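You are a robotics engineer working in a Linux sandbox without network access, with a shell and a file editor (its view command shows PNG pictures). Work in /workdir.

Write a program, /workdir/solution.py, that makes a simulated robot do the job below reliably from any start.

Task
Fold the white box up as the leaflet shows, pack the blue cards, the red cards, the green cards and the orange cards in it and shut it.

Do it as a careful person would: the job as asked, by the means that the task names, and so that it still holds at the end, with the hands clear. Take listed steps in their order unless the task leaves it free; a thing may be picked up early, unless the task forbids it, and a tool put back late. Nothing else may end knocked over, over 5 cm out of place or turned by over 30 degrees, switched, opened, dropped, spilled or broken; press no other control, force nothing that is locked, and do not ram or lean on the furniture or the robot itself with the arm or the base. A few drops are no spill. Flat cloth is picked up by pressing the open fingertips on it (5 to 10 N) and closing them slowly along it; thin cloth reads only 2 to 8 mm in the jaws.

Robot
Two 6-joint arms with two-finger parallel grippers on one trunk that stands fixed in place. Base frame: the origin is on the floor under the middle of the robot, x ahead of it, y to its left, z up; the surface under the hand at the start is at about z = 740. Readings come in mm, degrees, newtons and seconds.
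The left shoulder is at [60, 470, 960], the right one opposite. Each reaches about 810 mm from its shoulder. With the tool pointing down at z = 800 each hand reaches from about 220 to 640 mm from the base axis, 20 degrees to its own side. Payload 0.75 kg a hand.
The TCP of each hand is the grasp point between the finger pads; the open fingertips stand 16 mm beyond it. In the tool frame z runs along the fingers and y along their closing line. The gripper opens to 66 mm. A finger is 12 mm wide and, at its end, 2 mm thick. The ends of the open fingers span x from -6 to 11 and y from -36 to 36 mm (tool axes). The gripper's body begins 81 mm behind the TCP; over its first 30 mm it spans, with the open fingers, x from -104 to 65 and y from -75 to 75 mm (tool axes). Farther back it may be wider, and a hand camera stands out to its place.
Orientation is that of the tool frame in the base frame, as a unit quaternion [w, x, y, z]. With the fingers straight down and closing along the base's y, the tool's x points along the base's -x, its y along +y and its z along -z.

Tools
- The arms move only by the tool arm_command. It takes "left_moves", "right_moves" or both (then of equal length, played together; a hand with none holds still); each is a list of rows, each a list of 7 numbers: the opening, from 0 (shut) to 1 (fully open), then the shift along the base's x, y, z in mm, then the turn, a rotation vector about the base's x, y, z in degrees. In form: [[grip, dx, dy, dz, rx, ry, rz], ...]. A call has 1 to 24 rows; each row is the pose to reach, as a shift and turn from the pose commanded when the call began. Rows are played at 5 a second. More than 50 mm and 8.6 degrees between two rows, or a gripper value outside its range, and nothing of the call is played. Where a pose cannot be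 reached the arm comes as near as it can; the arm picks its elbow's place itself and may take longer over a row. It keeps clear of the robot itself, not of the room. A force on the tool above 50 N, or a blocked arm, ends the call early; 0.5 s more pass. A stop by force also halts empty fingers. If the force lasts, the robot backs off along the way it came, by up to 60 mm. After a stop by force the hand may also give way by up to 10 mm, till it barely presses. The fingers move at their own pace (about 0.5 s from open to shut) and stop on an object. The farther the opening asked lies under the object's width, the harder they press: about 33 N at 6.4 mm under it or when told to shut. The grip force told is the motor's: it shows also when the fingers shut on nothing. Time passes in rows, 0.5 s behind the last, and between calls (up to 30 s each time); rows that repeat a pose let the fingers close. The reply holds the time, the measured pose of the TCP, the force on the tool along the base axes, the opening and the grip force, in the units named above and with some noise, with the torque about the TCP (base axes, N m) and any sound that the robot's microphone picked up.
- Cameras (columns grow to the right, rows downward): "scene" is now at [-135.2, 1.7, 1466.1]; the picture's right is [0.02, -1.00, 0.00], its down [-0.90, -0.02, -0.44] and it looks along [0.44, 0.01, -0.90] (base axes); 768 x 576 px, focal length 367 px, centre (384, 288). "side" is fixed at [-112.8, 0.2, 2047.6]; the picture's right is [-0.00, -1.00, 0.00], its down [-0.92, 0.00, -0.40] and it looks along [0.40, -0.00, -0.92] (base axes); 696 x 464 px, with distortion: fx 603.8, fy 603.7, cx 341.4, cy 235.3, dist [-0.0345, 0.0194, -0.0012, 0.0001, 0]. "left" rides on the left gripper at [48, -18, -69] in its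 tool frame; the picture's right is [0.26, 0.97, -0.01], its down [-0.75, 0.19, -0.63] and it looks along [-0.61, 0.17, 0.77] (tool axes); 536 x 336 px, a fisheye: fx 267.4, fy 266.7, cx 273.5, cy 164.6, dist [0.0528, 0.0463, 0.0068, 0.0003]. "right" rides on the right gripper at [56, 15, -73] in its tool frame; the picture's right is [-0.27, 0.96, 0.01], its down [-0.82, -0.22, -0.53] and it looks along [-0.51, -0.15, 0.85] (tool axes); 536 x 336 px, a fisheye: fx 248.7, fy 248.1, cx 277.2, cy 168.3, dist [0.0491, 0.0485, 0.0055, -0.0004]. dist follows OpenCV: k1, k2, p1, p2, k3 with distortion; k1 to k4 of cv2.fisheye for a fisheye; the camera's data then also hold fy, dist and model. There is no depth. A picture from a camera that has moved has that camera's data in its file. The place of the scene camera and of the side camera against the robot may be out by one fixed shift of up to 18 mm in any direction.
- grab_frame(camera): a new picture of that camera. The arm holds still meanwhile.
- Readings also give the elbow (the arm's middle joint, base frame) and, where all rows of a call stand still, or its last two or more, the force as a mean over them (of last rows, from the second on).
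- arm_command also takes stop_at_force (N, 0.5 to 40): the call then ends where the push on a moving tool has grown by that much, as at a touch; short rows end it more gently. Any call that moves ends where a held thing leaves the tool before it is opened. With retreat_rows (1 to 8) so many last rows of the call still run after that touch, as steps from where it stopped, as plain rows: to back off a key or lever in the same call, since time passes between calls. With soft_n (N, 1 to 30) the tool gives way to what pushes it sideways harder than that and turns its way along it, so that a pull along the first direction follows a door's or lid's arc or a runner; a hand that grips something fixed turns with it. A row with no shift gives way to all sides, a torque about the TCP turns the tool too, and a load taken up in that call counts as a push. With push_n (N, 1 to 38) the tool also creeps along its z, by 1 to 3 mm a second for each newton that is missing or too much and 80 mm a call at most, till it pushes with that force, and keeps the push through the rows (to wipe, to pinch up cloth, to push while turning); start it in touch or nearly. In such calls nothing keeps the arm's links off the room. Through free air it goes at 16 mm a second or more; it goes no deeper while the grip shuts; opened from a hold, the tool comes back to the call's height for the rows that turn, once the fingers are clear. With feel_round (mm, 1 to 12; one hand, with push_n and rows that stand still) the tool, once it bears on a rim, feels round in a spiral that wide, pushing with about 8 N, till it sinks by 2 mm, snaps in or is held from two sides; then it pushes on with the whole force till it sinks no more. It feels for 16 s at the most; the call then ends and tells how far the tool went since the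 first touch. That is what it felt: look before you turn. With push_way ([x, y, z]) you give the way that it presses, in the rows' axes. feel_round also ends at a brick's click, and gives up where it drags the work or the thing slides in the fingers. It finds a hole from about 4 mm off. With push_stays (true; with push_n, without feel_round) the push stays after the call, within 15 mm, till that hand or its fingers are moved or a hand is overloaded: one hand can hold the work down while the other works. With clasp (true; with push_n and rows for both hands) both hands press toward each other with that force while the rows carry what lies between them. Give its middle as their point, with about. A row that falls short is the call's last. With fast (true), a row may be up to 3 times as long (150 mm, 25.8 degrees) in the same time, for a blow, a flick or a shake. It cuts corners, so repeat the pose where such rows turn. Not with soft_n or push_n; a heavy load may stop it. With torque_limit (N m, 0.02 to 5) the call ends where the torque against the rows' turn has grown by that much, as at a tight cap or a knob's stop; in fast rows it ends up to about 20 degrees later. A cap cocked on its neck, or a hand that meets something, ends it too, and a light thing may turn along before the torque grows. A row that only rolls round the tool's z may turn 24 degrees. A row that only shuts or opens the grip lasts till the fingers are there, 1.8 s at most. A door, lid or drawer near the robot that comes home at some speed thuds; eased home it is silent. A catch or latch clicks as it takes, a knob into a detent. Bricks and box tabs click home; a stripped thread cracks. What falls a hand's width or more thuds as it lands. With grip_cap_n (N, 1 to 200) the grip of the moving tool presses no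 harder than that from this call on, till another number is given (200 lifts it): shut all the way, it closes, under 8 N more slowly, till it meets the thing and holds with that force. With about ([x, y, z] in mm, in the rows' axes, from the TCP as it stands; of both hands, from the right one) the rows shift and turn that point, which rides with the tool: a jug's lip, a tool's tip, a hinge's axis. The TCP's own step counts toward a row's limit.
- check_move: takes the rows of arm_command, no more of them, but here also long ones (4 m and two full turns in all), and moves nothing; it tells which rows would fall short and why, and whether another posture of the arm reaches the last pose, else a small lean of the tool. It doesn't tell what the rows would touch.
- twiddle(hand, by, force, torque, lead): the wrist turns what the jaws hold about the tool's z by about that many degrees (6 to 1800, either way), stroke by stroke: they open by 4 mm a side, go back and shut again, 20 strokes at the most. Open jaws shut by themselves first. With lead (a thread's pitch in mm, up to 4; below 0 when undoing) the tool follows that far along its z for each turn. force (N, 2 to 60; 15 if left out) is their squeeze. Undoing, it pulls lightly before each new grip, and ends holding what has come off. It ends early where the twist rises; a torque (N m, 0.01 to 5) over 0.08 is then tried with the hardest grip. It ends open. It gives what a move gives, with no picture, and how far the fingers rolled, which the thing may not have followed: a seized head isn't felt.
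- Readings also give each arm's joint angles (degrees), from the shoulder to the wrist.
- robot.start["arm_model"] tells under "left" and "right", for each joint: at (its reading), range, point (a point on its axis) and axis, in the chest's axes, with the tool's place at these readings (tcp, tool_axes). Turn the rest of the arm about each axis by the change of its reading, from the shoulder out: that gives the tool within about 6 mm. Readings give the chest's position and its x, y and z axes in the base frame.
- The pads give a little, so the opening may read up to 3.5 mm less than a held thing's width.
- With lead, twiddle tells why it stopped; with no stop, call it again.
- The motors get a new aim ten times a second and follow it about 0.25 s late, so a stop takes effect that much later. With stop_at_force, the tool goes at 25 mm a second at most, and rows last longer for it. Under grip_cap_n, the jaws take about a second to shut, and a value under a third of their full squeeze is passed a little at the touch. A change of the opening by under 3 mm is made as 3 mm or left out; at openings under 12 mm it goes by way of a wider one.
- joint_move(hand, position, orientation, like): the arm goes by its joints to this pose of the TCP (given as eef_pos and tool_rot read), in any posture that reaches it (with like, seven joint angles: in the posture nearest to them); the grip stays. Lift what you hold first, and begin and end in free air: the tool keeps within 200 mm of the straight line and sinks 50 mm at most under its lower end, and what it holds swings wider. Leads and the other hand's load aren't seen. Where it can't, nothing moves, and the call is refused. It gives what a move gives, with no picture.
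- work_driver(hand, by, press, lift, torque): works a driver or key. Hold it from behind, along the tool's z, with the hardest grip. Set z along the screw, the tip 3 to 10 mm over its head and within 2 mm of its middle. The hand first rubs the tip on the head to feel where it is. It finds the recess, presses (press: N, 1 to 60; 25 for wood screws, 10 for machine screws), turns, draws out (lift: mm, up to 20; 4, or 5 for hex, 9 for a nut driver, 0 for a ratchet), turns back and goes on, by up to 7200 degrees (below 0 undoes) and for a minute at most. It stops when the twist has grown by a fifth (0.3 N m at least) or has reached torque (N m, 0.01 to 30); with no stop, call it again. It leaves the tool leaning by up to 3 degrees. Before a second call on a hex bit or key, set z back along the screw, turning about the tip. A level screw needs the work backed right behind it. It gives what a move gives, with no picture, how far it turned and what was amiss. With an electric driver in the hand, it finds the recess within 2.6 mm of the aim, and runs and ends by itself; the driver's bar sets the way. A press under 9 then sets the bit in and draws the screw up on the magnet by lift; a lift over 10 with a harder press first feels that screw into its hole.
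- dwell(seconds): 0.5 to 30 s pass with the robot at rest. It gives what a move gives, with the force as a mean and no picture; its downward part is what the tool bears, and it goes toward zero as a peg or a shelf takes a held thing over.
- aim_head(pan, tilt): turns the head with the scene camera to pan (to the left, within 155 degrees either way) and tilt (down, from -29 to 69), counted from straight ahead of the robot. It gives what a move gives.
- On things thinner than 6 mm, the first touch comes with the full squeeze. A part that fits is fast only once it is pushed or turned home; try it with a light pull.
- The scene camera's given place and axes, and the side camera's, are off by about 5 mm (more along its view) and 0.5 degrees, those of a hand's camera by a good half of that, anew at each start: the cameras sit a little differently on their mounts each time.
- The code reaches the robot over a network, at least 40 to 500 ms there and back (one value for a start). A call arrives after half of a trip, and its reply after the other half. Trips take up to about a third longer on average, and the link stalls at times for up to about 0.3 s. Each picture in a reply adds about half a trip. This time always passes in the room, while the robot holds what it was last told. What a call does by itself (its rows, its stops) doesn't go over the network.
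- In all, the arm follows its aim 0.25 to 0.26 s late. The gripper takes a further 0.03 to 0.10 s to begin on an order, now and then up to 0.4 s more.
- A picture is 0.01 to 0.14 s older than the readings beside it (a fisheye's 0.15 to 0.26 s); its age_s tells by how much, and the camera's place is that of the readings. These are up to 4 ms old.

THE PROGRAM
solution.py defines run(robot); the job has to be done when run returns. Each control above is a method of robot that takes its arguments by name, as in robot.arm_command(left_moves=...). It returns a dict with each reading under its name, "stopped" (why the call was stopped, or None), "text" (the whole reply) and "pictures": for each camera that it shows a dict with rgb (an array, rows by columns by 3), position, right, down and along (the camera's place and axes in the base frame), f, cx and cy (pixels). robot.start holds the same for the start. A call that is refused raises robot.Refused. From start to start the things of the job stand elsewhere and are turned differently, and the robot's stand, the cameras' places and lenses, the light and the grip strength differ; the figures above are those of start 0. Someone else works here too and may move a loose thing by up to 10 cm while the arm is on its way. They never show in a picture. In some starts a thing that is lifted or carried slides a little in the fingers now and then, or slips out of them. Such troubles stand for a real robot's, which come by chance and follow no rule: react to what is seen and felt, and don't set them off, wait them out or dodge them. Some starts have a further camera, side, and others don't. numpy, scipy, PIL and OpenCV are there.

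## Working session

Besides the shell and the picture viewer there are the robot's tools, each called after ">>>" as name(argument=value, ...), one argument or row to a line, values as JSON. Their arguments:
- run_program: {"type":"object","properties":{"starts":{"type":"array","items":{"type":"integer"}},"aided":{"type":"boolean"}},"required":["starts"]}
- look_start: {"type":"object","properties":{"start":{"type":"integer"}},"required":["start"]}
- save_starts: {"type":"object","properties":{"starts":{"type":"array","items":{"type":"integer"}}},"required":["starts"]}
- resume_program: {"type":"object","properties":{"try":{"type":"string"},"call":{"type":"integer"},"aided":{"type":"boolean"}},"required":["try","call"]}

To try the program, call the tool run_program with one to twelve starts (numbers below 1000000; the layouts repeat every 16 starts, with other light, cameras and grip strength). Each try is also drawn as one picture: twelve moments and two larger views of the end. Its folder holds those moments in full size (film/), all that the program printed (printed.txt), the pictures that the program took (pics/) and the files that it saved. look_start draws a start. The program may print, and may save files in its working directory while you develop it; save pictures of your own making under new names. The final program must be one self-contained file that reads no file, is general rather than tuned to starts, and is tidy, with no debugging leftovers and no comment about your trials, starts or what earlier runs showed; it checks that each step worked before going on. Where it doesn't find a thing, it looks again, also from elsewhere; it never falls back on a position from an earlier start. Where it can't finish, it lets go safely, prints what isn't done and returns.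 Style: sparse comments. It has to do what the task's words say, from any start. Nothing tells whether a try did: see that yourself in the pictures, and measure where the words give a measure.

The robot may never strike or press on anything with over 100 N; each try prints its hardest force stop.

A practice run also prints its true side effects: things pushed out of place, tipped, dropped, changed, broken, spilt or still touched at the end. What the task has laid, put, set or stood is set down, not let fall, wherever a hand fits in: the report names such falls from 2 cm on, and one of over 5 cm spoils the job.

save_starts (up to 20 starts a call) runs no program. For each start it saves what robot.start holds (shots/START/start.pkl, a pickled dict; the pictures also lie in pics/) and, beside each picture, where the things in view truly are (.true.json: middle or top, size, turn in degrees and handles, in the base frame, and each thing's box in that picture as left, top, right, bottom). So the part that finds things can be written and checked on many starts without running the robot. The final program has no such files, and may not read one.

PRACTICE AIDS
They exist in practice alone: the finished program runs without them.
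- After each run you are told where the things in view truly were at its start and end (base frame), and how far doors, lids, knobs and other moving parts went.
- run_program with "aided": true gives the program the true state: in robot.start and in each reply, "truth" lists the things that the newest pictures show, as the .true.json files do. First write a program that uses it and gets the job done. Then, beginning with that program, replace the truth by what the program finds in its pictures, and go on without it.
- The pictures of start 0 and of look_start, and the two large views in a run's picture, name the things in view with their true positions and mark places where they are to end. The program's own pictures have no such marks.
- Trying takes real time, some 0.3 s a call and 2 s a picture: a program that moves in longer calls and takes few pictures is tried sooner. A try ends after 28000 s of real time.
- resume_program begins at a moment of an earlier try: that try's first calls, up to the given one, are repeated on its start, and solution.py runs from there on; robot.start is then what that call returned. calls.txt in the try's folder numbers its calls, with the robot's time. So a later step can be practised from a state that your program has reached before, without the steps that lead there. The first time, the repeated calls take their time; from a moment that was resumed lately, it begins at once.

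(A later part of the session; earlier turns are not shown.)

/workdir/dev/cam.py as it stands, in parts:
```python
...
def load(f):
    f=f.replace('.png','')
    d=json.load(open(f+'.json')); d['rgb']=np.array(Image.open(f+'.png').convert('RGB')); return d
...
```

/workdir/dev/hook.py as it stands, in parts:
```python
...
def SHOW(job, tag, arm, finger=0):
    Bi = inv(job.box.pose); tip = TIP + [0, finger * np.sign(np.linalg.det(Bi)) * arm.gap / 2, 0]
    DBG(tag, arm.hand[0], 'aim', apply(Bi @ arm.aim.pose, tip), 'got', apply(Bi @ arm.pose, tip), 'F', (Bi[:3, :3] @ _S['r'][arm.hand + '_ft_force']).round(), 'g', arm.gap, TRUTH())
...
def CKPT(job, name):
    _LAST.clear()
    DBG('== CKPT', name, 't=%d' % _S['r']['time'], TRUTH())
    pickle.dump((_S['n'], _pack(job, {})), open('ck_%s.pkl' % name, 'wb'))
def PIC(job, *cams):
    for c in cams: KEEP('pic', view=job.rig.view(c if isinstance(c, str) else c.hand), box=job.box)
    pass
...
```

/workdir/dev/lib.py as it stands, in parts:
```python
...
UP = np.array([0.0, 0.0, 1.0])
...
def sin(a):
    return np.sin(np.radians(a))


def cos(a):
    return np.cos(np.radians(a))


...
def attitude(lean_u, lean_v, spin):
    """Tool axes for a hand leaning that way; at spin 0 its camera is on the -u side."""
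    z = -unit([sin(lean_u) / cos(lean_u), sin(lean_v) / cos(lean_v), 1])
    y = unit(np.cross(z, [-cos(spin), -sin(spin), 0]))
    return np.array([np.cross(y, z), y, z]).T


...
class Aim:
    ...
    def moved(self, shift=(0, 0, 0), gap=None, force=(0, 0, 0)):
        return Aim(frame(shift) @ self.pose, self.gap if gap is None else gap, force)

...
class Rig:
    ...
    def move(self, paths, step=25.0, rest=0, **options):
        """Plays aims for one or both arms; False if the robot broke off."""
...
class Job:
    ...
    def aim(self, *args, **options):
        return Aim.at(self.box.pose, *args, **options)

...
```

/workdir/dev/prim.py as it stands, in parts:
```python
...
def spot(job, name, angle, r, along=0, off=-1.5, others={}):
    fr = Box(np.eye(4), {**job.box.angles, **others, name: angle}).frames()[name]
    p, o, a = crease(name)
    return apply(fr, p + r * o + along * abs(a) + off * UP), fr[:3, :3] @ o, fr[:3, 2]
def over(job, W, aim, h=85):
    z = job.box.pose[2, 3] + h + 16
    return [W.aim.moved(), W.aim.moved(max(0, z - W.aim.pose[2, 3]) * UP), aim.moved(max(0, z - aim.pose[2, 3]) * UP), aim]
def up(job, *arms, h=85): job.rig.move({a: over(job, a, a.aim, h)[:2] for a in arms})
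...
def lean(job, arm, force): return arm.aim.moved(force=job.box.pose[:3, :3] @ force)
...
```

View /workdir/pics/a.png

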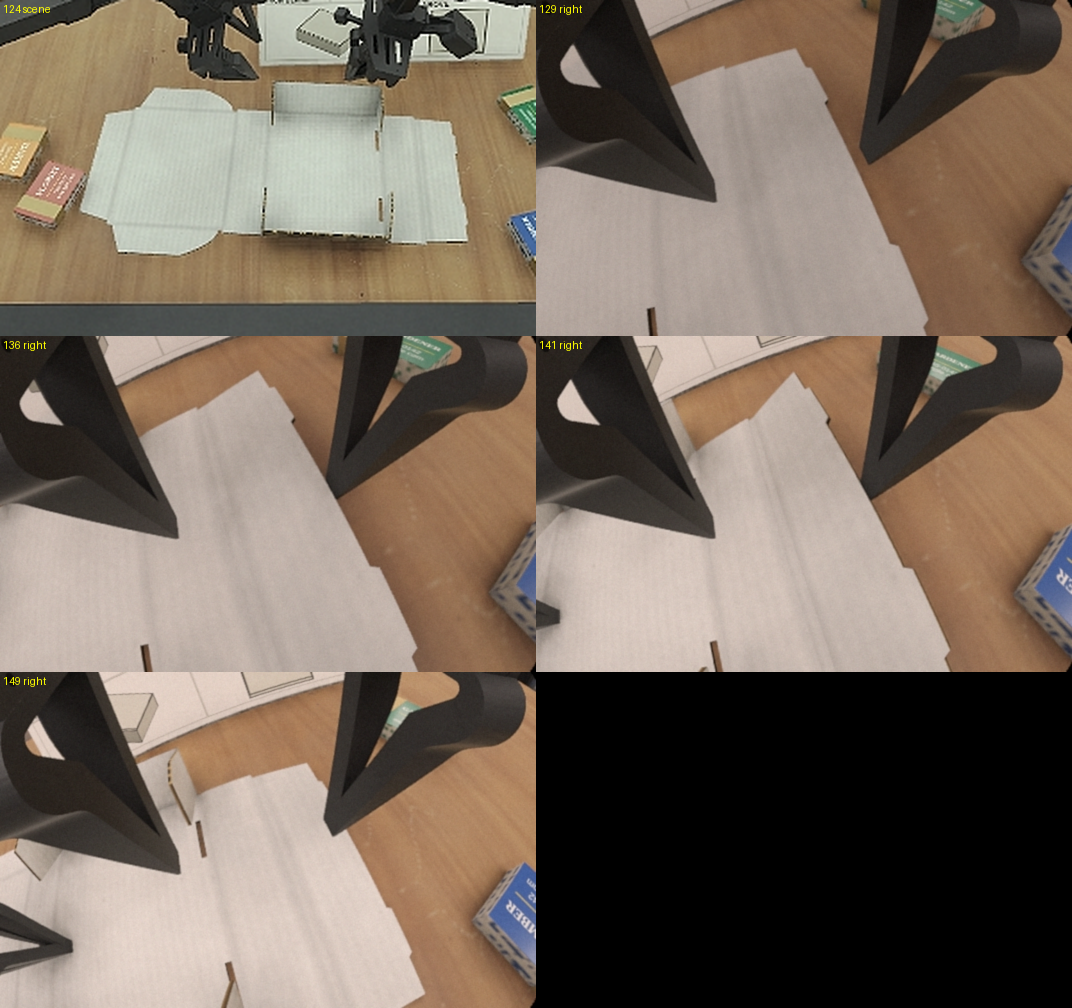

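View /workdir/start0/pics/000_scene.png

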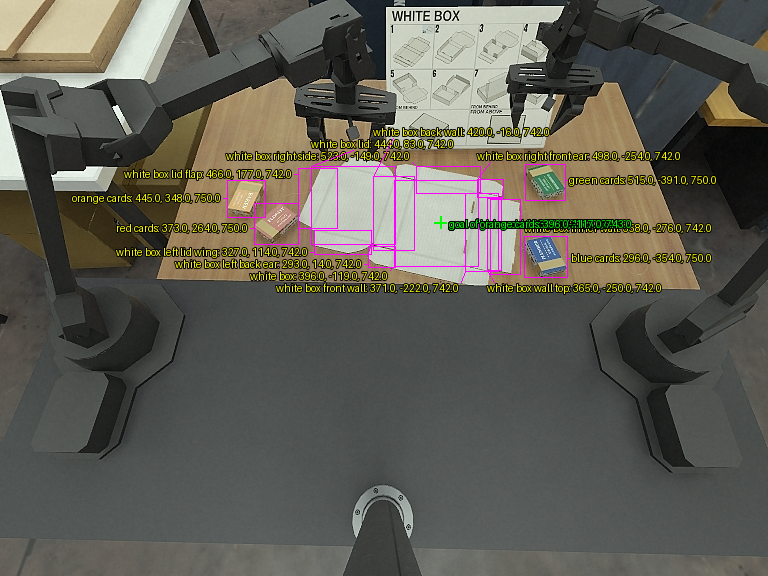

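```bash
cd /workdir && python3 -c "
import pickle
L=pickle.load(open('runs/019_start0/log.pkl','rb'))[0]
for n,name,kw,r in L:
    if n in (124,141):
        for t in r['truth']:
            if any(k in t['name'] for k in ('top','inner','front wall','lid')) or t['name']=='white box': print(n,t)
print(L[-2][3]['text'])
"; cat runs/019_start0/printed.txt | head -30; ls runs/019_start0
```

```text
124 {'name': 'white box', 'centre': [417.0, -82.0, 742.0], 'size': [213.0, 163.0, 3.0], 'yaw': -4.0, 'tilt': 0, 'foot_top_z': [740.0, 743.0]}
124 {'name': 'white box right lid wing', 'centre': [551.0, 120.0, 742.0], 'handles': [[565.0, 130.0, 742.0]], 'moves': 'turns', 'axis': [-0.06, -1.0, 0.0], 'pivot': [532.0, 118.0, 742.0], 'now': 0.1, 'shut_open': [90.0, 0.0]}
124 {'name': 'white box front wall', 'centre': [410.0, -188.0, 742.0], 'moves': 'turns', 'axis': [-1.0, 0.06, 0.0], 'pivot': [411.0, -164.0, 742.0], 'now': 0.1, 'shut_open': [90.0, 0.0]}
124 {'name': 'white box wall top', 'centre': [408.0, -216.0, 742.0], 'moves': 'turns', 'axis': [-1.0, 0.06, 0.0], 'pivot': [408.0, -212.0, 742.0], 'now': 0.1, 'shut_open': [90.0, 0.0]}
124 {'name': 'white box lid', 'centre': [430.0, 125.0, 742.0], 'moves': 'turns', 'axis': [1.0, -0.06, 0.0], 'pivot': [425.0, 48.0, 742.0], 'now': -0.0, 'shut_open': [90.0, 0.0]}
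124 {'name': 'white box inner wall', 'centre': [406.0, -243.0, 742.0], 'handles': [[405.0, -259.0, 742.0]], 'moves': 'turns', 'axis': [-1.0, 0.06, 0.0], 'pivot': [408.0, -219.0, 742.0], 'now': -0.0, 'shut_open': [90.0, 0.0]}
141 {'name': 'white box', 'centre': [418.0, -81.0, 742.0], 'size': [213.0, 163.0, 3.0], 'yaw': -3.0, 'tilt': 0, 'foot_top_z': [740.0, 743.0]}
141 {'name': 'white box inner wall', 'centre': [410.0, -235.0, 771.0], 'handles': [[410.0, -248.0, 780.0]], 'moves': 'turns', 'axis': [-1.0, 0.05, 0.0], 'pivot': [411.0, -216.0, 756.0], 'now': 11.5, 'shut_open': [90.0, 0.0]}
141 {'name': 'white box wall top', 'centre': [411.0, -213.0, 755.0], 'moves': 'turns', 'axis': [-1.0, 0.05, 0.0], 'pivot': [412.0, -210.0, 753.0], 'now': 12.5, 'shut_open': [90.0, 0.0]}
141 {'name': 'white box front wall', 'centre': [413.0, -186.0, 748.0], 'moves': 'turns', 'axis': [-1.0, 0.05, 0.0], 'pivot': [414.0, -162.0, 742.0], 'now': 13.2, 'shut_open': [90.0, 0.0]}
time: 255.2
left_eef_pos: [425.5, -16.7, 763.7]
left_tool_rot: [0.059, -0.007, 0.97, -0.237]
left_ft_force: [-0.3, 2.5, 26.8]
left_wrist_torque: [-0.19, 0.18, 0.04]
left_finger_gap: 0.0
left_finger_force: 25.9
left_joint angles: [49.1, 51.0, 0.0, 71.9, 22.7, 33.5, 33.4]
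left_elbow: [237.0, 266.1, 1102.8]
right_eef_pos: [408.0, -204.1, 835.0]
right_tool_rot: [0.002, 0.008, 0.996, 0.088]
right_ft_force: [0.6, -0.9, -3.8]
right_wrist_torque: [0.04, -0.09, 0.02]
right_finger_gap: 63.9
right_finger_force: 0.0
right_joint angles: [33.7, 23.9, 0.0, 102.7, 11.0, 48.1, 27.5]
right_elbow: [206.1, -372.8, 1210.1]
right joints allow a turn about the tool's z of: [140.0, -200.0]
chest position: [-0.4, -0.1, 960.1]
chest axes: [[1.0, 0.0, 0.0004], [0.0, 1.0, 0.0], [-0.0004, 0.0, 1.0]]
head pan, tilt: [-0.1, 52.1]
calls.txt
ck_hover.pkl
film
film.png
log.pkl
log.txt
pics
printed.txt
solution.py
```

```bash
cd /workdir
cat > dev/e8.py <<'E'
def main(job, resumed):
    rig = job.rig; L, F = job.lid_arm, job.front_arm
    ws = (0, -10, 0); f = -1; o = np.array([0, -1., 0]); p = 183 * o
    at = lambda q, F=(0, 0, 0), gap=64: job.aim(q, ws, gap, f, F)
    rig.move({F: [at(p + 5 * o, -4 * UP), at(p, -6 * UP - 4 * o), at(p, -6 * UP - 20 * o)], L: [L.aim] * 5 + [lean(job, L, 12 * o - 30 * UP)]}, step=4)
    for a in range(0, 31, 2):
        q, r, t = spot(job, 'inner', a * 1.2, 45.5, others=dict(front=a * .5, top=a * 1.2))
        rig.move({F: [at(q, -20 * r + min(6, a * .5) * t)]}, step=4); SHOW(job, a, F, f)
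        if a in (12, 24): PIC(job, F)
    PIC(job, F)
    rig.move({F: [F.aim.moved(), at(p + 8 * o + 50 * UP), at(p + 8 * o + 5 * UP)], L: [lean(job, L, -25 * UP)]}, step=8); PIC(job, F); CKPT(job, 'broke')
E
./build e8 019:hover && ./dry
```

```text
resume runs/019_start0 call 129
dry ok: 18 moves, 25 s
```

>>> resume_program(
  try="019_start0",
  call=129,
  aided=true,
)

```text
start 0: the program ran to its end; ended at 260 s after 22 calls; force stops 0; side effects: cardbox is still touched; picture: runs/020_start0/film.png
truly, at the start (base frame, mm): white box middle [396.0, -119.0, 742.0], turned -13.0 degrees; blue cards middle [296.0, -354.0, 750.0], turned 15.0 degrees; white box inside top [396.0, -117.0, 743.0], turned -13.0 degrees; red cards middle [373.0, 264.0, 750.0], turned -36.0 degrees; green cards middle [515.0, -391.0, 750.0], turned -160.0 degrees; orange cards middle [445.0, 348.0, 750.0], turned 169.0 degrees; white box right front ear middle [498.0, -254.0, 742.0], turned to -0.0 degrees (shut 90.0, open 0.0); white box wall top middle [365.0, -250.0, 742.0], turned to -0.0 degrees (shut 90.0, open 0.0); white box inner wall middle [358.0, -276.0, 742.0], turned to -0.0 degrees (shut 90.0, open 0.0); white box front wall middle [371.0, -222.0, 742.0], turned to -0.0 degrees (shut 90.0, open 0.0); white box left lid wing middle [327.0, 114.0, 742.0], turned to 0.0 degrees (shut 90.0, open 0.0); white box left back ear middle [293.0, 14.0, 742.0], turned to 0.0 degrees (shut 90.0, open 0.0); white box right side middle [523.0, -149.0, 742.0], turned to 0.0 degrees (shut 90.0, open 0.0); white box lid middle [444.0, 83.0, 742.0], turned to 0.0 degrees (shut 90.0, open 0.0); white box back wall middle [420.0, -16.0, 742.0], turned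 to -0.0 degrees (shut 90.0, open 0.0); white box lid flap middle [466.0, 177.0, 742.0], turned to 0.0 degrees (shut 90.0, open 0.0)
truly, at the end (base frame, mm): white box middle [417.0, -83.0, 742.0], turned -3.0 degrees; blue cards middle [296.0, -354.0, 750.0], turned 15.0 degrees; white box inside top [417.0, -81.0, 743.0], turned -3.0 degrees; red cards middle [374.0, 286.0, 750.0], turned -19.0 degrees; green cards middle [515.0, -391.0, 750.0], turned -160.0 degrees; orange cards middle [445.0, 348.0, 750.0], turned 169.0 degrees; white box inner wall middle [408.0, -241.0, 755.0], turned to 2.9 degrees (shut 90.0, open 0.0); white box wall top middle [410.0, -217.0, 743.0], turned to 22.7 degrees (shut 90.0, open 0.0); white box back wall middle [423.0, 23.0, 742.0], turned to 0.0 degrees (shut 90.0, open 0.0); white box front wall middle [411.0, -189.0, 742.0], turned to -0.0 degrees (shut 90.0, open 0.0); white box right back ear middle [513.0, -11.0, 776.0], turned to 92.1 degrees (shut 90.0, open 0.0); white box left back ear middle [330.0, 0.0, 776.0], turned to 91.1 degrees (shut 90.0, open 0.0); white box left front ear middle [323.0, -158.0, 776.0], turned to 86.5 degrees (shut 90.0, open 0.0); white box right front ear middle [503.0, -165.0, 776.0], turned to 91.9 degrees (shut 90.0, open 0.0); white box right side middle [534.0, -89.0, 764.0], turned to 65.2 degrees (shut 90.0, open 0.0); white box left side middle [301.0, -76.0, 764.0], turned to 65.4 degrees (shut 90.0, open 0.0)
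truly, parts that move: white box right front ear turns from 90 (shut) to 0 (open) degrees: -0 at the start, -0 to 91.9 on the way, 91.9 at the end; white box wall top turns from 90 (shut) to 0 (open) degrees: -0 at the start, -0 to 50.2 on the way, 22.7 at the end; white box inner wall turns from 90 (shut) to 0 (open) degrees: -0 at the start, -0 to 16.7 on the way, 2.9 at the end; white box front wall turns from 90 (shut) to 0 (open) degrees: -0 at the start, -0 to 3.2 on the way, -0 at the end; white box left lid wing turns from 90 (shut) to 0 (open) degrees: 0 at the start, 0 to 0 on the way, 0 at the end; white box left back ear turns from 90 (shut) to 0 (open) degrees: 0 at the start, 0 to 91.1 on the way, 91.1 at the end; white box right side turns from 90 (shut) to 0 (open) degrees: 0 at the start, 0 to 65.2 on the way, 65.2 at the end; white box lid turns from 90 (shut) to 0 (open) degrees: 0 at the start, 0 to 0 on the way, -0 at the end
```

```bash
cd /workdir && ./lg
```

```text
runs/020_start0 22:58
131 0 r aim [  -0.  -184.    -0.2] got [  -1.3 -184.1   -0.6] F [ -8. -22.   2.] g 66.0 | T [417, -83, 742] y-4 t0 Lbe=91 Lfe=86 Lside=65 Rbe=92 Rfe=92 Rside=65
132 2 r aim [  -0.  -183.9    5.7] got [  -0.4 -183.5    3.4] F [ -0. -20.  -5.] g 66.0 | T [417, -83, 742] y-3 t0 front=2
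133 4 r aim [  -0.  -183.3   11.5] got [  -0.5 -183.1    9.5] F [ -2. -18.  -4.] g 66.0 | T [418, -82, 742] y-3 t0 inner=2 top=3
134 6 r aim [   0.  -182.2   17.3] got [  -0.2 -181.9   16.2] F [ -2. -18.  -2.] g 66.0 | T [418, -82, 742] y-3 t0 inner=6 top=7
135 8 r aim [   0.  -180.6   22.9] got [  -0.1 -179.3   23. ] F [ -4. -19.  -1.] g 66.0 | T [418, -82, 742] y-3 t0 inner=11 top=11
136 10 r aim [  -0.  -178.5   28.3] got [  -0.1 -175.5   29.8] F [ -2. -17.   0.] g 66.0 | T [418, -82, 742] y-3 t0 inner=15 top=17
137 12 r aim [   0.  -175.9   33.6] got [  -0.3 -165.7   39.9] F [ -5. -16.   6.] g 65.7 | T [418, -82, 742] y-3 t0 front=-0 inner=17 top=34
139 14 r aim [   0.  -172.6   38.6] got [  -0.7 -156.2   46.7] F [ -1. -11.   6.] g 65.1 | T [418, -82, 742] y-3 t0 top=47
140 16 r aim [   0.  -169.1   43.3] got [  -0.5 -153.7   48.4] F [ 2. -8.  1.] g 64.8 | T [418, -82, 742] y-3 t0 top=50
141 18 r aim [  -0.  -165.    47.7] got [  -6.3 -144.1   50.7] F [-1. -2. -2.] g 63.9 | T [418, -82, 742] y-3 t0 inner=3 top=23
142 20 r aim [  -0.  -160.9   51.6] got [ -12.5 -136.5   53. ] F [-3. -2. -0.] g 63.9 | T [418, -82, 742] y-3 t0 
143 22 r aim [  -0.  -156.6   55.1] got [ -12.3 -136.2   55.4] F [-3. -3. -1.] g 63.9 | T [417, -82, 742] y-3 t0 
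144 24 r aim [  -0.  -152.    58.3] got [ -12.7 -135.2   56.4] F [-4. -4.  1.] g 63.9 | T [417, -83, 742] y-3 t0 
146 26 r aim [  -0.  -147.2   60.9] got [ -12.8 -134.9   55.4] F [-4. -5.  2.] g 63.9 | T [417, -83, 742] y-3 t0 
147 28 r aim [   0.  -142.2   63.1] got [ -14.3 -135.8   49.1] F [-4. -4.  1.] g 63.9 | T [417, -83, 742] y-3 t0 
148 30 r aim [  -0.  -137.2   64.8] got [ -14.2 -135.1   48.5] F [-5. -5.  1.] g 63.9 | T [417, -83, 742] y-3 t0 
151 == CKPT broke t=259 | T [417, -83, 742] y-3 t0 inner=3 Lbe=91 Lfe=86 Lside=65 Rbe=92 Rfe=92 Rside=65 top=23
```

```bash
cd /workdir && cat > dev/e9.py <<'E'
def main(job, resumed):
    rig = job.rig; L, F = job.lid_arm, job.front_arm
    ws = (0, -10, 0); f = -1; o = np.array([0, -1., 0]); p = 183 * o
    at = lambda q, F=(0, 0, 0), gap=64, ws=ws: job.aim(q, ws, gap, f, F)
    if resumed == 'broke':
        def arc(a):
            q, r, t = spot(job, 'top', a, np.interp(a, (60, 90), (52, 40)))
            return at(q - 12 * UP, 3 * t * min(1, a / 100 + .2) - 3 * r * (a < 50), np.interp(a, (50, 90), (64, 20)), (0, np.interp(a, (50, 90), (-10, 0)), 0))
        rig.move({F: [arc(a) for a in range(20, 91, 10)]}, step=6); SHOW(job, 'up', F, f)
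        def g(a, l, T):
            q, r, t = spot(job, 'front', a, 49.3, off=0)
            return job.aim(q + 28 * np.array([0, sin(l), cos(l)]), (0, l, 0), 0, 0, T * t)
        rig.move({F: [g(0, 0, 0)]}, rest=3); SHOW(job, 'grip', F); PIC(job, F)
        for a in (10, 20, 30, 50, 70, 90, 105):
            rig.move({F: [g(a, a * .3, np.interp(a, (0, 15, 35), (0, 6, 2.5)))]}, step=5); PIC(job, F); SHOW(job, a, F)
        PIC(job, 'scene'); CKPT(job, 'raised')
        rig.move({F: [g(a, a * .3, 0) for a in (90, 75, 60)]}, step=8)
        rig.move({F: [F.aim.moved(gap=40)]}, rest=2); up(job, F, h=110); PIC(job, F); SHOW(job, 'free', F)
        rig.move({F: [at([0, -160, 115], gap=0, ws=(0, -10, 0)), at([0, -145, 75], gap=0, ws=(0, -30, 0))]}); PIC(job, F); CKPT(job, 'behind')
    for a, gap, lv, T in ((50, 20, -30, 2), (70, 35, -28, 3), (90, 48, -25, 3), (105, 45, -22, 4), (120, 40, -18, 4), (135, 32, -10, 4), (150, 26, -6, 4), (165, 18, -3, 3), (180, 0, 0, 0)):
        r, t = np.array([0, sin(a), cos(a)]), np.array([0, cos(a), -sin(a)])
        rig.move({F: [job.aim(np.array([0, -80 + a / 45, 51]) + 33 * r - 1.5 * t - [0, 4 * (a == 180), 0], (0, lv, 0), gap, f, T * t)]}, step=5, rest=2); PIC(job, F); SHOW(job, 'roll%d' % a, F, f)
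    rig.move({F: [F.aim.moved(gap=30)]}, rest=3); PIC(job, F); SHOW(job, 'open', F, f)
    up(job, F); PIC(job, 'scene'); CKPT(job, 'front')
E
./build e9 020:broke && ./dry
```

```text
resume runs/020_start0 call 151
8 ['r'] main:14 {'hands': 3}
9 ['r'] main:14 {'reach': 581, 'hands': 0}
10 ['r'] main:16 {'hands': 2}
dry ok: 24 moves, 45 s
```

```bash
cd /workdir && sed -i 's/a \* \.3/a * .12/g' dev/e9.py && ./build e9 020:broke && ./dry
```

```text
resume runs/020_start0 call 151
dry ok: 24 moves, 44 s
```

>>> resume_program(
  try="020_start0",
  call=151,
  aided=true,
)

```text
start 0: the program ran to its end; ended at 306 s after 46 calls; force stops 0; side effects: cardbox is still touched; cardbox inner is still touched; picture: runs/021_start0/film.png
truly, at the start (base frame, mm): white box middle [396.0, -119.0, 742.0], turned -13.0 degrees; blue cards middle [296.0, -354.0, 750.0], turned 15.0 degrees; white box inside top [396.0, -117.0, 743.0], turned -13.0 degrees; red cards middle [373.0, 264.0, 750.0], turned -36.0 degrees; green cards middle [515.0, -391.0, 750.0], turned -160.0 degrees; orange cards middle [445.0, 348.0, 750.0], turned 169.0 degrees; white box right front ear middle [498.0, -254.0, 742.0], turned to -0.0 degrees (shut 90.0, open 0.0); white box wall top middle [365.0, -250.0, 742.0], turned to -0.0 degrees (shut 90.0, open 0.0); white box inner wall middle [358.0, -276.0, 742.0], turned to -0.0 degrees (shut 90.0, open 0.0); white box front wall middle [371.0, -222.0, 742.0], turned to -0.0 degrees (shut 90.0, open 0.0); white box left lid wing middle [327.0, 114.0, 742.0], turned to 0.0 degrees (shut 90.0, open 0.0); white box left back ear middle [293.0, 14.0, 742.0], turned to 0.0 degrees (shut 90.0, open 0.0); white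 box right side middle [523.0, -149.0, 742.0], turned to 0.0 degrees (shut 90.0, open 0.0); white box lid middle [444.0, 83.0, 742.0], turned to 0.0 degrees (shut 90.0, open 0.0); white box back wall middle [420.0, -16.0, 742.0], turned to -0.0 degrees (shut 90.0, open 0.0); white box lid flap middle [466.0, 177.0, 742.0], turned to 0.0 degrees (shut 90.0, open 0.0)
truly, at the end (base frame, mm): white box middle [417.0, -83.0, 742.0], turned -3.0 degrees; blue cards middle [296.0, -354.0, 750.0], turned 15.0 degrees; white box inside top [417.0, -81.0, 743.0], turned -3.0 degrees; red cards middle [374.0, 286.0, 750.0], turned -19.0 degrees; green cards middle [515.0, -391.0, 750.0], turned -160.0 degrees; orange cards middle [445.0, 348.0, 750.0], turned 169.0 degrees; white box inner wall middle [411.0, -183.0, 810.0], turned to 4.8 degrees (shut 90.0, open 0.0); white box back wall middle [424.0, 23.0, 742.0], turned to 0.1 degrees (shut 90.0, open 0.0); white box wall top middle [411.0, -192.0, 785.0], turned to 52.6 degrees (shut 90.0, open 0.0); white box front wall middle [412.0, -179.0, 762.0], turned to 53.7 degrees (shut 90.0, open 0.0); white box right back ear middle [512.0, -11.0, 775.0], turned to 92.1 degrees (shut 90.0, open 0.0); white box left back ear middle [333.0, 0.0, 774.0], turned to 91.1 degrees (shut 90.0, open 0.0); white box right front ear middle [501.0, -165.0, 775.0], turned to 92.4 degrees (shut 90.0, open 0.0); white box left front ear middle [325.0, -155.0, 775.0], turned to 92.5 degrees (shut 90.0, open 0.0); white box right side middle [533.0, -90.0, 765.0], turned to 68.5 degrees (shut 90.0, open 0.0); white box left side middle [302.0, -76.0, 765.0], turned to 69.3 degrees (shut 90.0, open 0.0)
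truly, parts that move: white box right front ear turns from 90 (shut) to 0 (open) degrees: -0 at the start, -0 to 138.2 on the way, 92.4 at the end; white box wall top turns from 90 (shut) to 0 (open) degrees: -0 at the start, -0 to 97.7 on the way, 52.6 at the end; white box inner wall turns from 90 (shut) to 0 (open) degrees: -0 at the start, -3 to 16.7 on the way, 4.8 at the end; white box front wall turns from 90 (shut) to 0 (open) degrees: -0 at the start, -0 to 98.6 on the way, 53.7 at the end; white box left lid wing turns from 90 (shut) to 0 (open) degrees: 0 at the start, 0 to 0 on the way, 0 at the end; white box left back ear turns from 90 (shut) to 0 (open) degrees: 0 at the start, 0 to 91.1 on the way, 91.1 at the end; white box right side turns from 90 (shut) to 0 (open) degrees: 0 at the start, 0 to 84.7 on the way, 68.5 at the end; white box lid turns from 90 (shut) to 0 (open) degrees: 0 at the start, 0 to 0 on the way, 0 at the end
```

```bash
cd /workdir && ./lg && ./m . 4 380 150-200
```

```text
runs/021_start0 23:02
152 up r aim [  -0.  -132.7   29.6] got [   4.3 -137.5   31.4] F [ -5. -10.   4.] g 21.0 | T [417, -83, 742] y-3 t0 front=5 inner=16 Lbe=91 Lfe=86 Lside=65 Rbe=92 Rfe=92 Rside=65 top=63
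153 grip r aim [   0.  -130.8   29.5] got [   4.2 -132.2   31.6] F [6. 4. 0.] g 1.8 | T [417, -83, 742] y-3 t0 inner=10 top=74
156 10 r aim [   0.  -129.5   38.1] got [   4.2 -129.8   40.4] F [ 4. -0. -8.] g 1.8 | T [417, -83, 742] y-3 t0 front=16 top=64
158 20 r aim [   0.  -126.7   46.3] got [   3.8 -126.4   48.8] F [ 2.  0. -8.] g 1.8 | T [417, -83, 742] y-3 t0 front=26 inner=9 top=56
160 30 r aim [  -0.  -122.4   54.1] got [   3.5 -122.9   56. ] F [ 2. -1. -7.] g 1.8 | T [417, -83, 743] y-3 t1 front=33 top=51
162 50 r aim [   0.  -110.3   67.1] got [   3.2 -112.3   66.5] F [-4. -8. -3.] g 1.8 | T [417, -83, 743] y-3 t1 front=47 inner=5 top=43
164 70 r aim [  0.  -94.3  75.5] got [  3.1 -97.5  74.7] F [-5. -8. -2.] g 1.8 | T [417, -83, 743] y-3 t1 front=65 inner=2 top=31
166 90 r aim [  0.  -76.3  78.3] got [  2.6 -81.5  76.4] F [ -6. -11.  -2.] g 1.8 | T [417, -83, 742] y-3 t0 front=83 inner=-1 top=20
168 105 r aim [  0.  -62.6  76.4] got [  2.5 -69.7  75.2] F [ -6. -12.  -0.] g 1.8 | T [417, -83, 742] y-3 t0 front=96 inner=-3 Lfe=104 Rfe=104 top=13
169 == CKPT raised t=274 | T [417, -83, 742] y-3 t0 front=96 inner=-3 Lbe=91 Lfe=104 Lside=65 Rbe=92 Rfe=104 Rside=65 top=12
173 free r aim [  -0.1 -102.9  109.6] got [   1.6 -103.2  110.3] F [ 0.  1. -4.] g 39.9 | T [417, -83, 742] y-3 t0 front=47 inner=4 Lfe=92 Rfe=92 top=32
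175 == CKPT behind t=281 | T [417, -83, 742] y-3 t0 front=47 inner=4 Lbe=91 Lfe=92 Lside=65 Rbe=92 Rfe=92 Rside=65 top=32
177 roll50 r aim [  0.  -54.6  73.3] got [  1.3 -56.4  72.5] F [-5. -5.  1.] g 20.1 | T [417, -83, 742] y-3 t0 front=92 inner=6 Lfe=110 Rfe=110 top=46
179 roll70 r aim [  0.  -48.   63.7] got [  1.3 -48.3  64.8] F [-4. -5.  5.] g 35.1 | T [417, -83, 742] y-3 t0 front=96 inner=8 Lfe=122 Lside=71 Rfe=122 Rside=70 top=52
181 roll90 r aim [  0.  -44.9  52.6] got [  1.5 -44.8  59.9] F [-8. -9. 13.] g 47.7 | T [417, -83, 742] y-3 t0 front=98 Lfe=131 Lside=75 Rfe=131 Rside=74 top=58
183 roll105 r aim [  0.  -45.1  44. ] got [  1.5 -44.2  58.9] F [-12. -13.  23.] g 44.4 | T [417, -83, 742] y-3 t0 inner=10 Lfe=132 Rfe=133
185 roll120 r aim [  0.  -48.7  35.6] got [  1.8 -43.9  58. ] F [-15. -14.  30.] g 41.4 | T [417, -83, 742] y-3 t0 Lfe=134 Rfe=134 Rside=76 top=60
187 roll135 r aim [ -0.  -52.5  28.7] got [  2.1 -43.4  57.1] F [-13.  -9.  31.] g 31.8 | T [417, -83, 742] y-3 t0 Lfe=136 Lside=77 top=62
189 roll150 r aim [ -0.  -59.5  23.1] got [  1.8 -43.7  56.8] F [-13.  -8.  34.] g 27.3 | T [417, -83, 742] y-3 t0 Rfe=137 top=63
191 roll165 r aim [ -0.  -66.6  19.5] got [  2.  -44.1  56. ] F [-11.  -6.  34.] g 18.6 | T [417, -83, 742] y-3 t0 inner=13 Lfe=138 Rside=78
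193 roll180 r aim [ -0.  -78.5  18. ] got [  2.3 -45.7  55.1] F [ 2. 12. 20.] g 0.0 | T [417, -83, 742] y-3 t0 front=90 Lfe=137 Lside=80 Rside=80 top=73
195 open r aim [ -0.  -93.2  18. ] got [  2.7 -68.5  52.2] F [-2.  5. 23.] g 29.4 | T [417, -83, 742] y-3 t0 front=64 Lfe=126 Lside=85 Rfe=126 Rside=85 top=98
197 == CKPT front t=305 | T [417, -83, 742] y-3 t0 front=54 inner=5 Lbe=91 Lfe=92 Lside=69 Rbe=92 Rfe=92 Rside=68 top=53
```

View /workdir/pics/a.png

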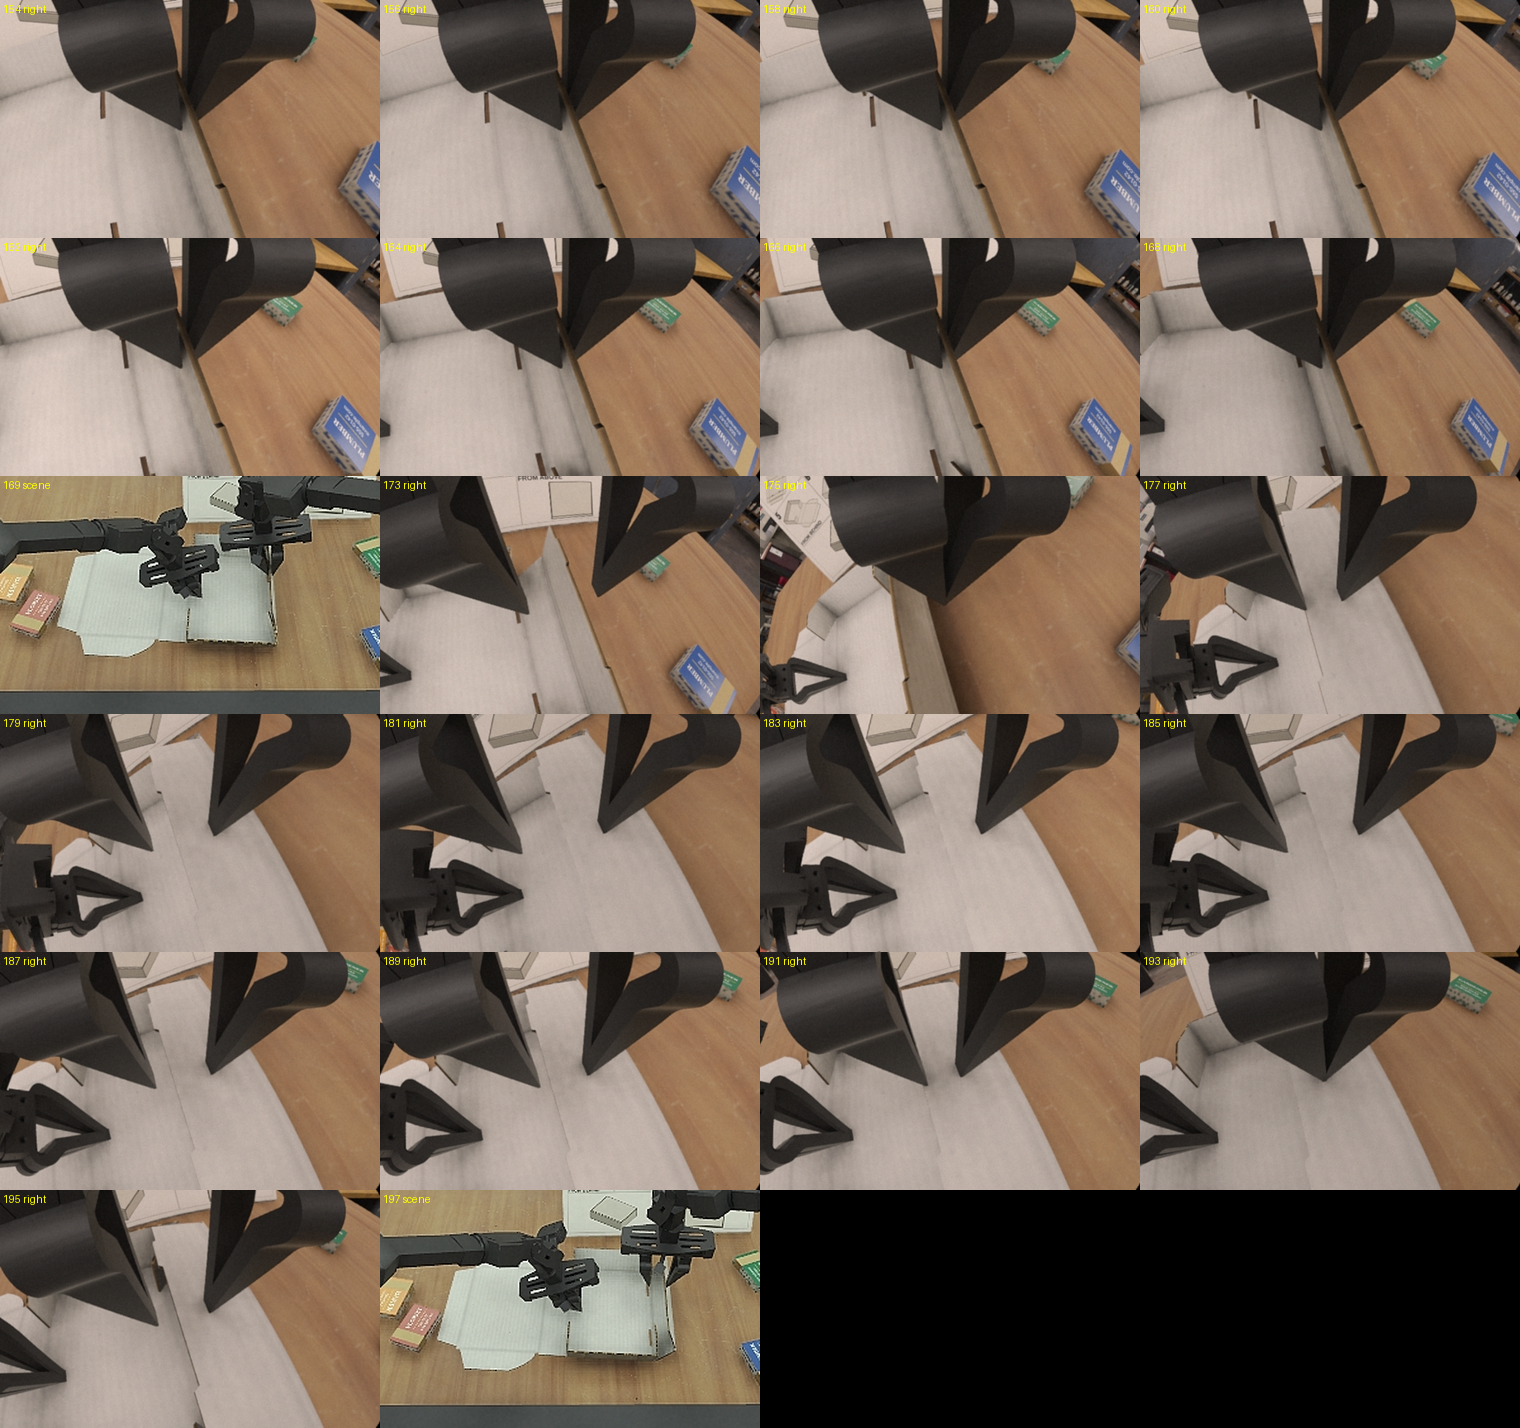

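```bash
cd /workdir
grep -h "side=1[2-9]" runs/01[0-6]*/log.txt | cut -c1-200 | head -30
```

```text
44 off r aim [162.7 -30.    4.7] got [163.9 -29.    8.2] F [-7. -4.  3.] g 30.0 | T [393, -120, 742] y-15 t0 Rside=14
50 arc150 r aim [ 76.1 -30.   22.5] got [ 77.8 -29.5  27.7] F [4. 1. 8.] g 30.0 | T [392, -120, 742] y-15 t0 Rbe=-4 Rfe=-4 Rside=137
51    pics | T [392, -120, 742] y-15 t0 Rbe=-4 Rfe=-4 Rside=137
53 arc165 r aim [ 72.1 -30.   13.9] got [ 80.1 -28.   23.4] F [ 4.  1. 14.] g 30.0 | T [392, -120, 742] y-15 t0 Rbe=-10 Rfe=-10 Rside=140
54    pics | T [392, -120, 742] y-15 t0 Rbe=-11 Rfe=-11 Rside=140
56 arc180 r aim [ 70.5 -30.    4.7] got [ 81.9 -26.5  20.3] F [-0. -3. 20.] g 30.0 | T [392, -120, 742] y-15 t0 Rbe=-16 Rfe=-17 Rside=143
57    pics | T [392, -120, 742] y-15 t0 Rbe=-17 Rfe=-17 Rside=143
60 arc180 r aim [ 70.4 -30.    4.7] got [ 80.2 -27.2  17.5] F [ 3.  1. 31.] g 29.7 | T [392, -120, 742] y-15 t0 Rbe=-35 Rfe=-35 Rside=149
61    pics | T [392, -120, 742] y-15 t0 Rbe=-38 Rfe=-38 Rside=150
46 dwell r aim [ 82.3 -30.   29.7] got [ 80.4 -29.6  33.3] F [7. 2. 1.] g 30.3 | T [392, -119, 742] y-15 t0 Rside=127
49 dwell r aim [ 82.3 -30.   29.7] got [ 81.5 -30.4  31.2] F [ 8.  6. -1.] g 30.3 | T [392, -119, 742] y-15 t0 Rside=127
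52 dwell r aim [ 82.3 -30.   29.7] got [ 80.6 -29.2  30.1] F [ 8.  5. -2.] g 30.3 | T [392, -119, 742] y-15 t0 Rside=130
55 dwell r aim [ 82.3 -30.   29.7] got [ 79.8 -29.1  30.2] F [ 8.  4. -1.] g 30.3 | T [391, -119, 742] y-15 t0 Rside=130
58 dwell r aim [ 82.3 -30.   29.7] got [ 79.6 -28.4  29.9] F [ 8.  5. -1.] g 30.3 | T [391, -119, 742] y-16 t0 Rside=130
62 dwell r aim [ 82.3 -30.   29.7] got [ 78.3 -28.7  30.1] F [ 8.  4. -0.] g 30.3 | T [391, -119, 742] y-16 t0 Rside=132
68 dwell r aim [ 82.3 -30.   29.7] got [ 78.7 -28.8  30. ] F [ 6.  4. -1.] g 30.3 | T [391, -119, 742] y-16 t0 Rside=131
48 off r aim [161.8 -55.    2. ] got [160.3 -56.1   2. ] F [-0. -1.  4.] g 64.2 | T [414, -82, 742] y-3 t0 Rside=14
60 folded r aim [-82.   50.   29.9] got [-84.9  54.7  34.2] F [-6. -4.  6.] g 24.0 | T [416, -82, 742] y-3 t0 Lside=124 Rside=59
48 off r aim [161.7 -55.    2. ] got [160.6 -55.9   2.1] F [-1. -1.  6.] g 63.9 | T [414, -82, 742] y-3 t0 Rside=14
49 folded r aim [ 79.7 -55.   27.9] got [ 79.8 -55.5  31.8] F [8. 1. 2.] g 24.0 | T [414, -82, 742] y-3 t0 Rside=134
60 folded r aim [-79.9  50.   27.6] got [-76.9  50.5  31.6] F [-6. -5.  7.] g 24.3 | T [416, -80, 742] y-3 t0 Lbe=-2 Lfe=-2 Lside=136 Rside=68
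```

```bash
cd /workdir && cat > dev/e10.py <<'E'
def main(job, resumed):
    rig = job.rig; L, F = job.lid_arm, job.front_arm; f = 1
    def roll(a, gap, lv, T, dv=0):
        r, t = np.array([0, sin(a), cos(a)]), np.array([0, cos(a), -sin(a)])
        return job.aim(np.array([0, -80 + a / 45 + dv, 51]) + 33 * r - 1.5 * t, (0, lv, 0), gap, f, T * t)
    if resumed == 'behind':
        rig.move({F: [roll(50, 0, -30, 2), roll(72, 0, -28, 3), roll(76, 0, -25, 16, -3)]}, step=6); PIC(job, F); SHOW(job, 'jam', F, f)
        ws = (-12, 35, 70); fl = int(np.sign(attitude(*ws)[0, 1]))
        rig.move({L: over(job, L, job.aim((140, 30, 36), ws, 50, fl))}); PIC(job, L)
        rig.move({L: [job.aim((108, 30, 32), ws, 20, fl, (-3, 0, 0))]}, step=6, rest=3); PIC(job, L); SHOW(job, 'far in', L, fl)
        rig.move({L: [job.aim((130, 30, 36), ws, 50, fl)]}, step=6); PIC(job, L); SHOW(job, 'far off', L, fl)
        ws = (0, 22, 90)
        rig.move({L: over(job, L, job.aim((-115, 30, 25), ws, 55))}); PIC(job, L); CKPT(job, 'nearopen')
        rig.move({L: [job.aim((-106.5, 30, 12), ws, 12), job.aim((-106.5, 30, 8), ws, 0)]}, step=4, rest=3); PIC(job, L); SHOW(job, 'near in', L); SHOW(job, 'F', F, f)
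        rig.move({F: [roll(85, 30, -25, 4, -3), roll(76, 45, -25, 2, -3)]}, step=4, rest=3); PIC(job, L, F); SHOW(job, 'eased', F, f); CKPT(job, 'eased')
    for a, gap, lv, T in ((90, 45, -25, 3), (105, 43, -22, 4), (120, 38, -18, 6), (135, 32, -10, 6), (150, 26, -6, 4), (165, 18, -3, 3), (180, 0, 0, 0)):
        rig.move({F: [roll(a, gap, lv, T, -4 * (a == 180))]}, step=5, rest=2); PIC(job, L); SHOW(job, 'roll%d' % a, F, f)
    rig.move({F: [F.aim.moved(gap=30)]}, rest=3); PIC(job, L); SHOW(job, 'open', F, f)
    rig.move({L: [L.aim.moved(gap=30)]}, rest=3)
    up(job, F, L); PIC(job, 'scene'); CKPT(job, 'front')
E
./build e10 021:behind && ./dry; python3 -c "
import sys; sys.path.insert(0,'dev'); from lib import *
print(attitude(0,0,0), attitude(0,0,90))"
```

```text
resume runs/021_start0 call 175
2 ['l'] main:8 {'reach': 596, 'lim': 0}
3 ['l'] main:9 {'reach': 592, 'lim': 1}
4 ['l'] main:10 {'reach': 587, 'lim': 3}
5 ['l'] main:12 {'reach': 588, 'lim': 3}
dry ok: 17 moves, 38 s
[[-1. -0. -0.]
 [-0.  1. -0.]
 [ 0.  0. -1.]] [[-0. -1. -0.]
 [-1.  0. -0.]
 [ 0.  0. -1.]]
```

```bash
cd /workdir && sed -i 's/ws = (-12, 35, 70)/ws = (-18, 35, 70)/; s/(140, 30, 36)/(140, 55, 36)/; s/(108, 30, 32)/(112, 55, 34)/; s/(130, 30, 36)/(130, 55, 36)/' dev/e10.py && ./build e10 021:behind && ./dry
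```

```text
resume runs/021_start0 call 175
dry ok: 17 moves, 38 s
```

>>> resume_program(
  try="021_start0",
  call=175,
  aided=true,
)

```text
start 0: the program ran to its end; ended at 323 s after 34 calls; force stops 0; side effects: none; picture: runs/022_start0/film.png
truly, at the start (base frame, mm): white box middle [396.0, -119.0, 742.0], turned -13.0 degrees; blue cards middle [296.0, -354.0, 750.0], turned 15.0 degrees; white box inside top [396.0, -117.0, 743.0], turned -13.0 degrees; red cards middle [373.0, 264.0, 750.0], turned -36.0 degrees; green cards middle [515.0, -391.0, 750.0], turned -160.0 degrees; orange cards middle [445.0, 348.0, 750.0], turned 169.0 degrees; white box right front ear middle [498.0, -254.0, 742.0], turned to -0.0 degrees (shut 90.0, open 0.0); white box wall top middle [365.0, -250.0, 742.0], turned to -0.0 degrees (shut 90.0, open 0.0); white box inner wall middle [358.0, -276.0, 742.0], turned to -0.0 degrees (shut 90.0, open 0.0); white box front wall middle [371.0, -222.0, 742.0], turned to -0.0 degrees (shut 90.0, open 0.0); white box left lid wing middle [327.0, 114.0, 742.0], turned to 0.0 degrees (shut 90.0, open 0.0); white box left back ear middle [293.0, 14.0, 742.0], turned to 0.0 degrees (shut 90.0, open 0.0); white box right side middle [523.0, -149.0, 742.0], turned to 0.0 degrees (shut 90.0, open 0.0); white box lid middle [444.0, 83.0, 742.0], turned to 0.0 degrees (shut 90.0, open 0.0); white box back wall middle [420.0, -16.0, 742.0], turned to -0.0 degrees (shut 90.0, open 0.0); white box lid flap middle [466.0, 177.0, 742.0], turned to 0.0 degrees (shut 90.0, open 0.0)
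truly, at the end (base frame, mm): white box middle [417.0, -79.0, 742.0], turned -3.0 degrees; blue cards middle [296.0, -354.0, 750.0], turned 15.0 degrees; white box inside top [417.0, -78.0, 743.0], turned -3.0 degrees; red cards middle [374.0, 287.0, 750.0], turned -19.0 degrees; green cards middle [515.0, -391.0, 750.0], turned -160.0 degrees; orange cards middle [445.0, 348.0, 750.0], turned 169.0 degrees; white box inner wall middle [412.0, -174.0, 810.0], turned to 4.6 degrees (shut 90.0, open 0.0); white box wall top middle [411.0, -187.0, 786.0], turned to 56.9 degrees (shut 90.0, open 0.0); white box left back ear middle [332.0, 3.0, 775.0], turned to 90.9 degrees (shut 90.0, open 0.0); white box front wall middle [412.0, -174.0, 762.0], turned to 56.2 degrees (shut 90.0, open 0.0); white box left side middle [302.0, -73.0, 765.0], turned to 69.3 degrees (shut 90.0, open 0.0); white box right front ear middle [501.0, -161.0, 775.0], turned to 92.5 degrees (shut 90.0, open 0.0); white box left front ear middle [325.0, -151.0, 775.0], turned to 92.6 degrees (shut 90.0, open 0.0); white box back wall middle [422.0, 27.0, 742.0], turned to -0.0 degrees (shut 90.0, open 0.0); white box right side middle [532.0, -85.0, 765.0], turned to 68.5 degrees (shut 90.0, open 0.0); white box right back ear middle [511.0, -4.0, 775.0], turned to 87.0 degrees (shut 90.0, open 0.0)
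truly, parts that move: white box right front ear turns from 90 (shut) to 0 (open) degrees: -0 at the start, -0 to 152.1 on the way, 92.5 at the end; white box wall top turns from 90 (shut) to 0 (open) degrees: -0 at the start, -0 to 98.2 on the way, 56.9 at the end; white box inner wall turns from 90 (shut) to 0 (open) degrees: -0 at the start, -3 to 15.5 on the way, 4.6 at the end; white box front wall turns from 90 (shut) to 0 (open) degrees: -0 at the start, -0 to 99 on the way, 56.2 at the end; white box left lid wing turns from 90 (shut) to 0 (open) degrees: 0 at the start, 0 to 0 on the way, 0 at the end; white box left back ear turns from 90 (shut) to 0 (open) degrees: 0 at the start, 0 to 91.1 on the way, 90.9 at the end; white box right side turns from 90 (shut) to 0 (open) degrees: 0 at the start, 0 to 87.5 on the way, 68.5 at the end; white box lid turns from 90 (shut) to 0 (open) degrees: 0 at the start, 0 to 0 on the way, 0 at the end
```

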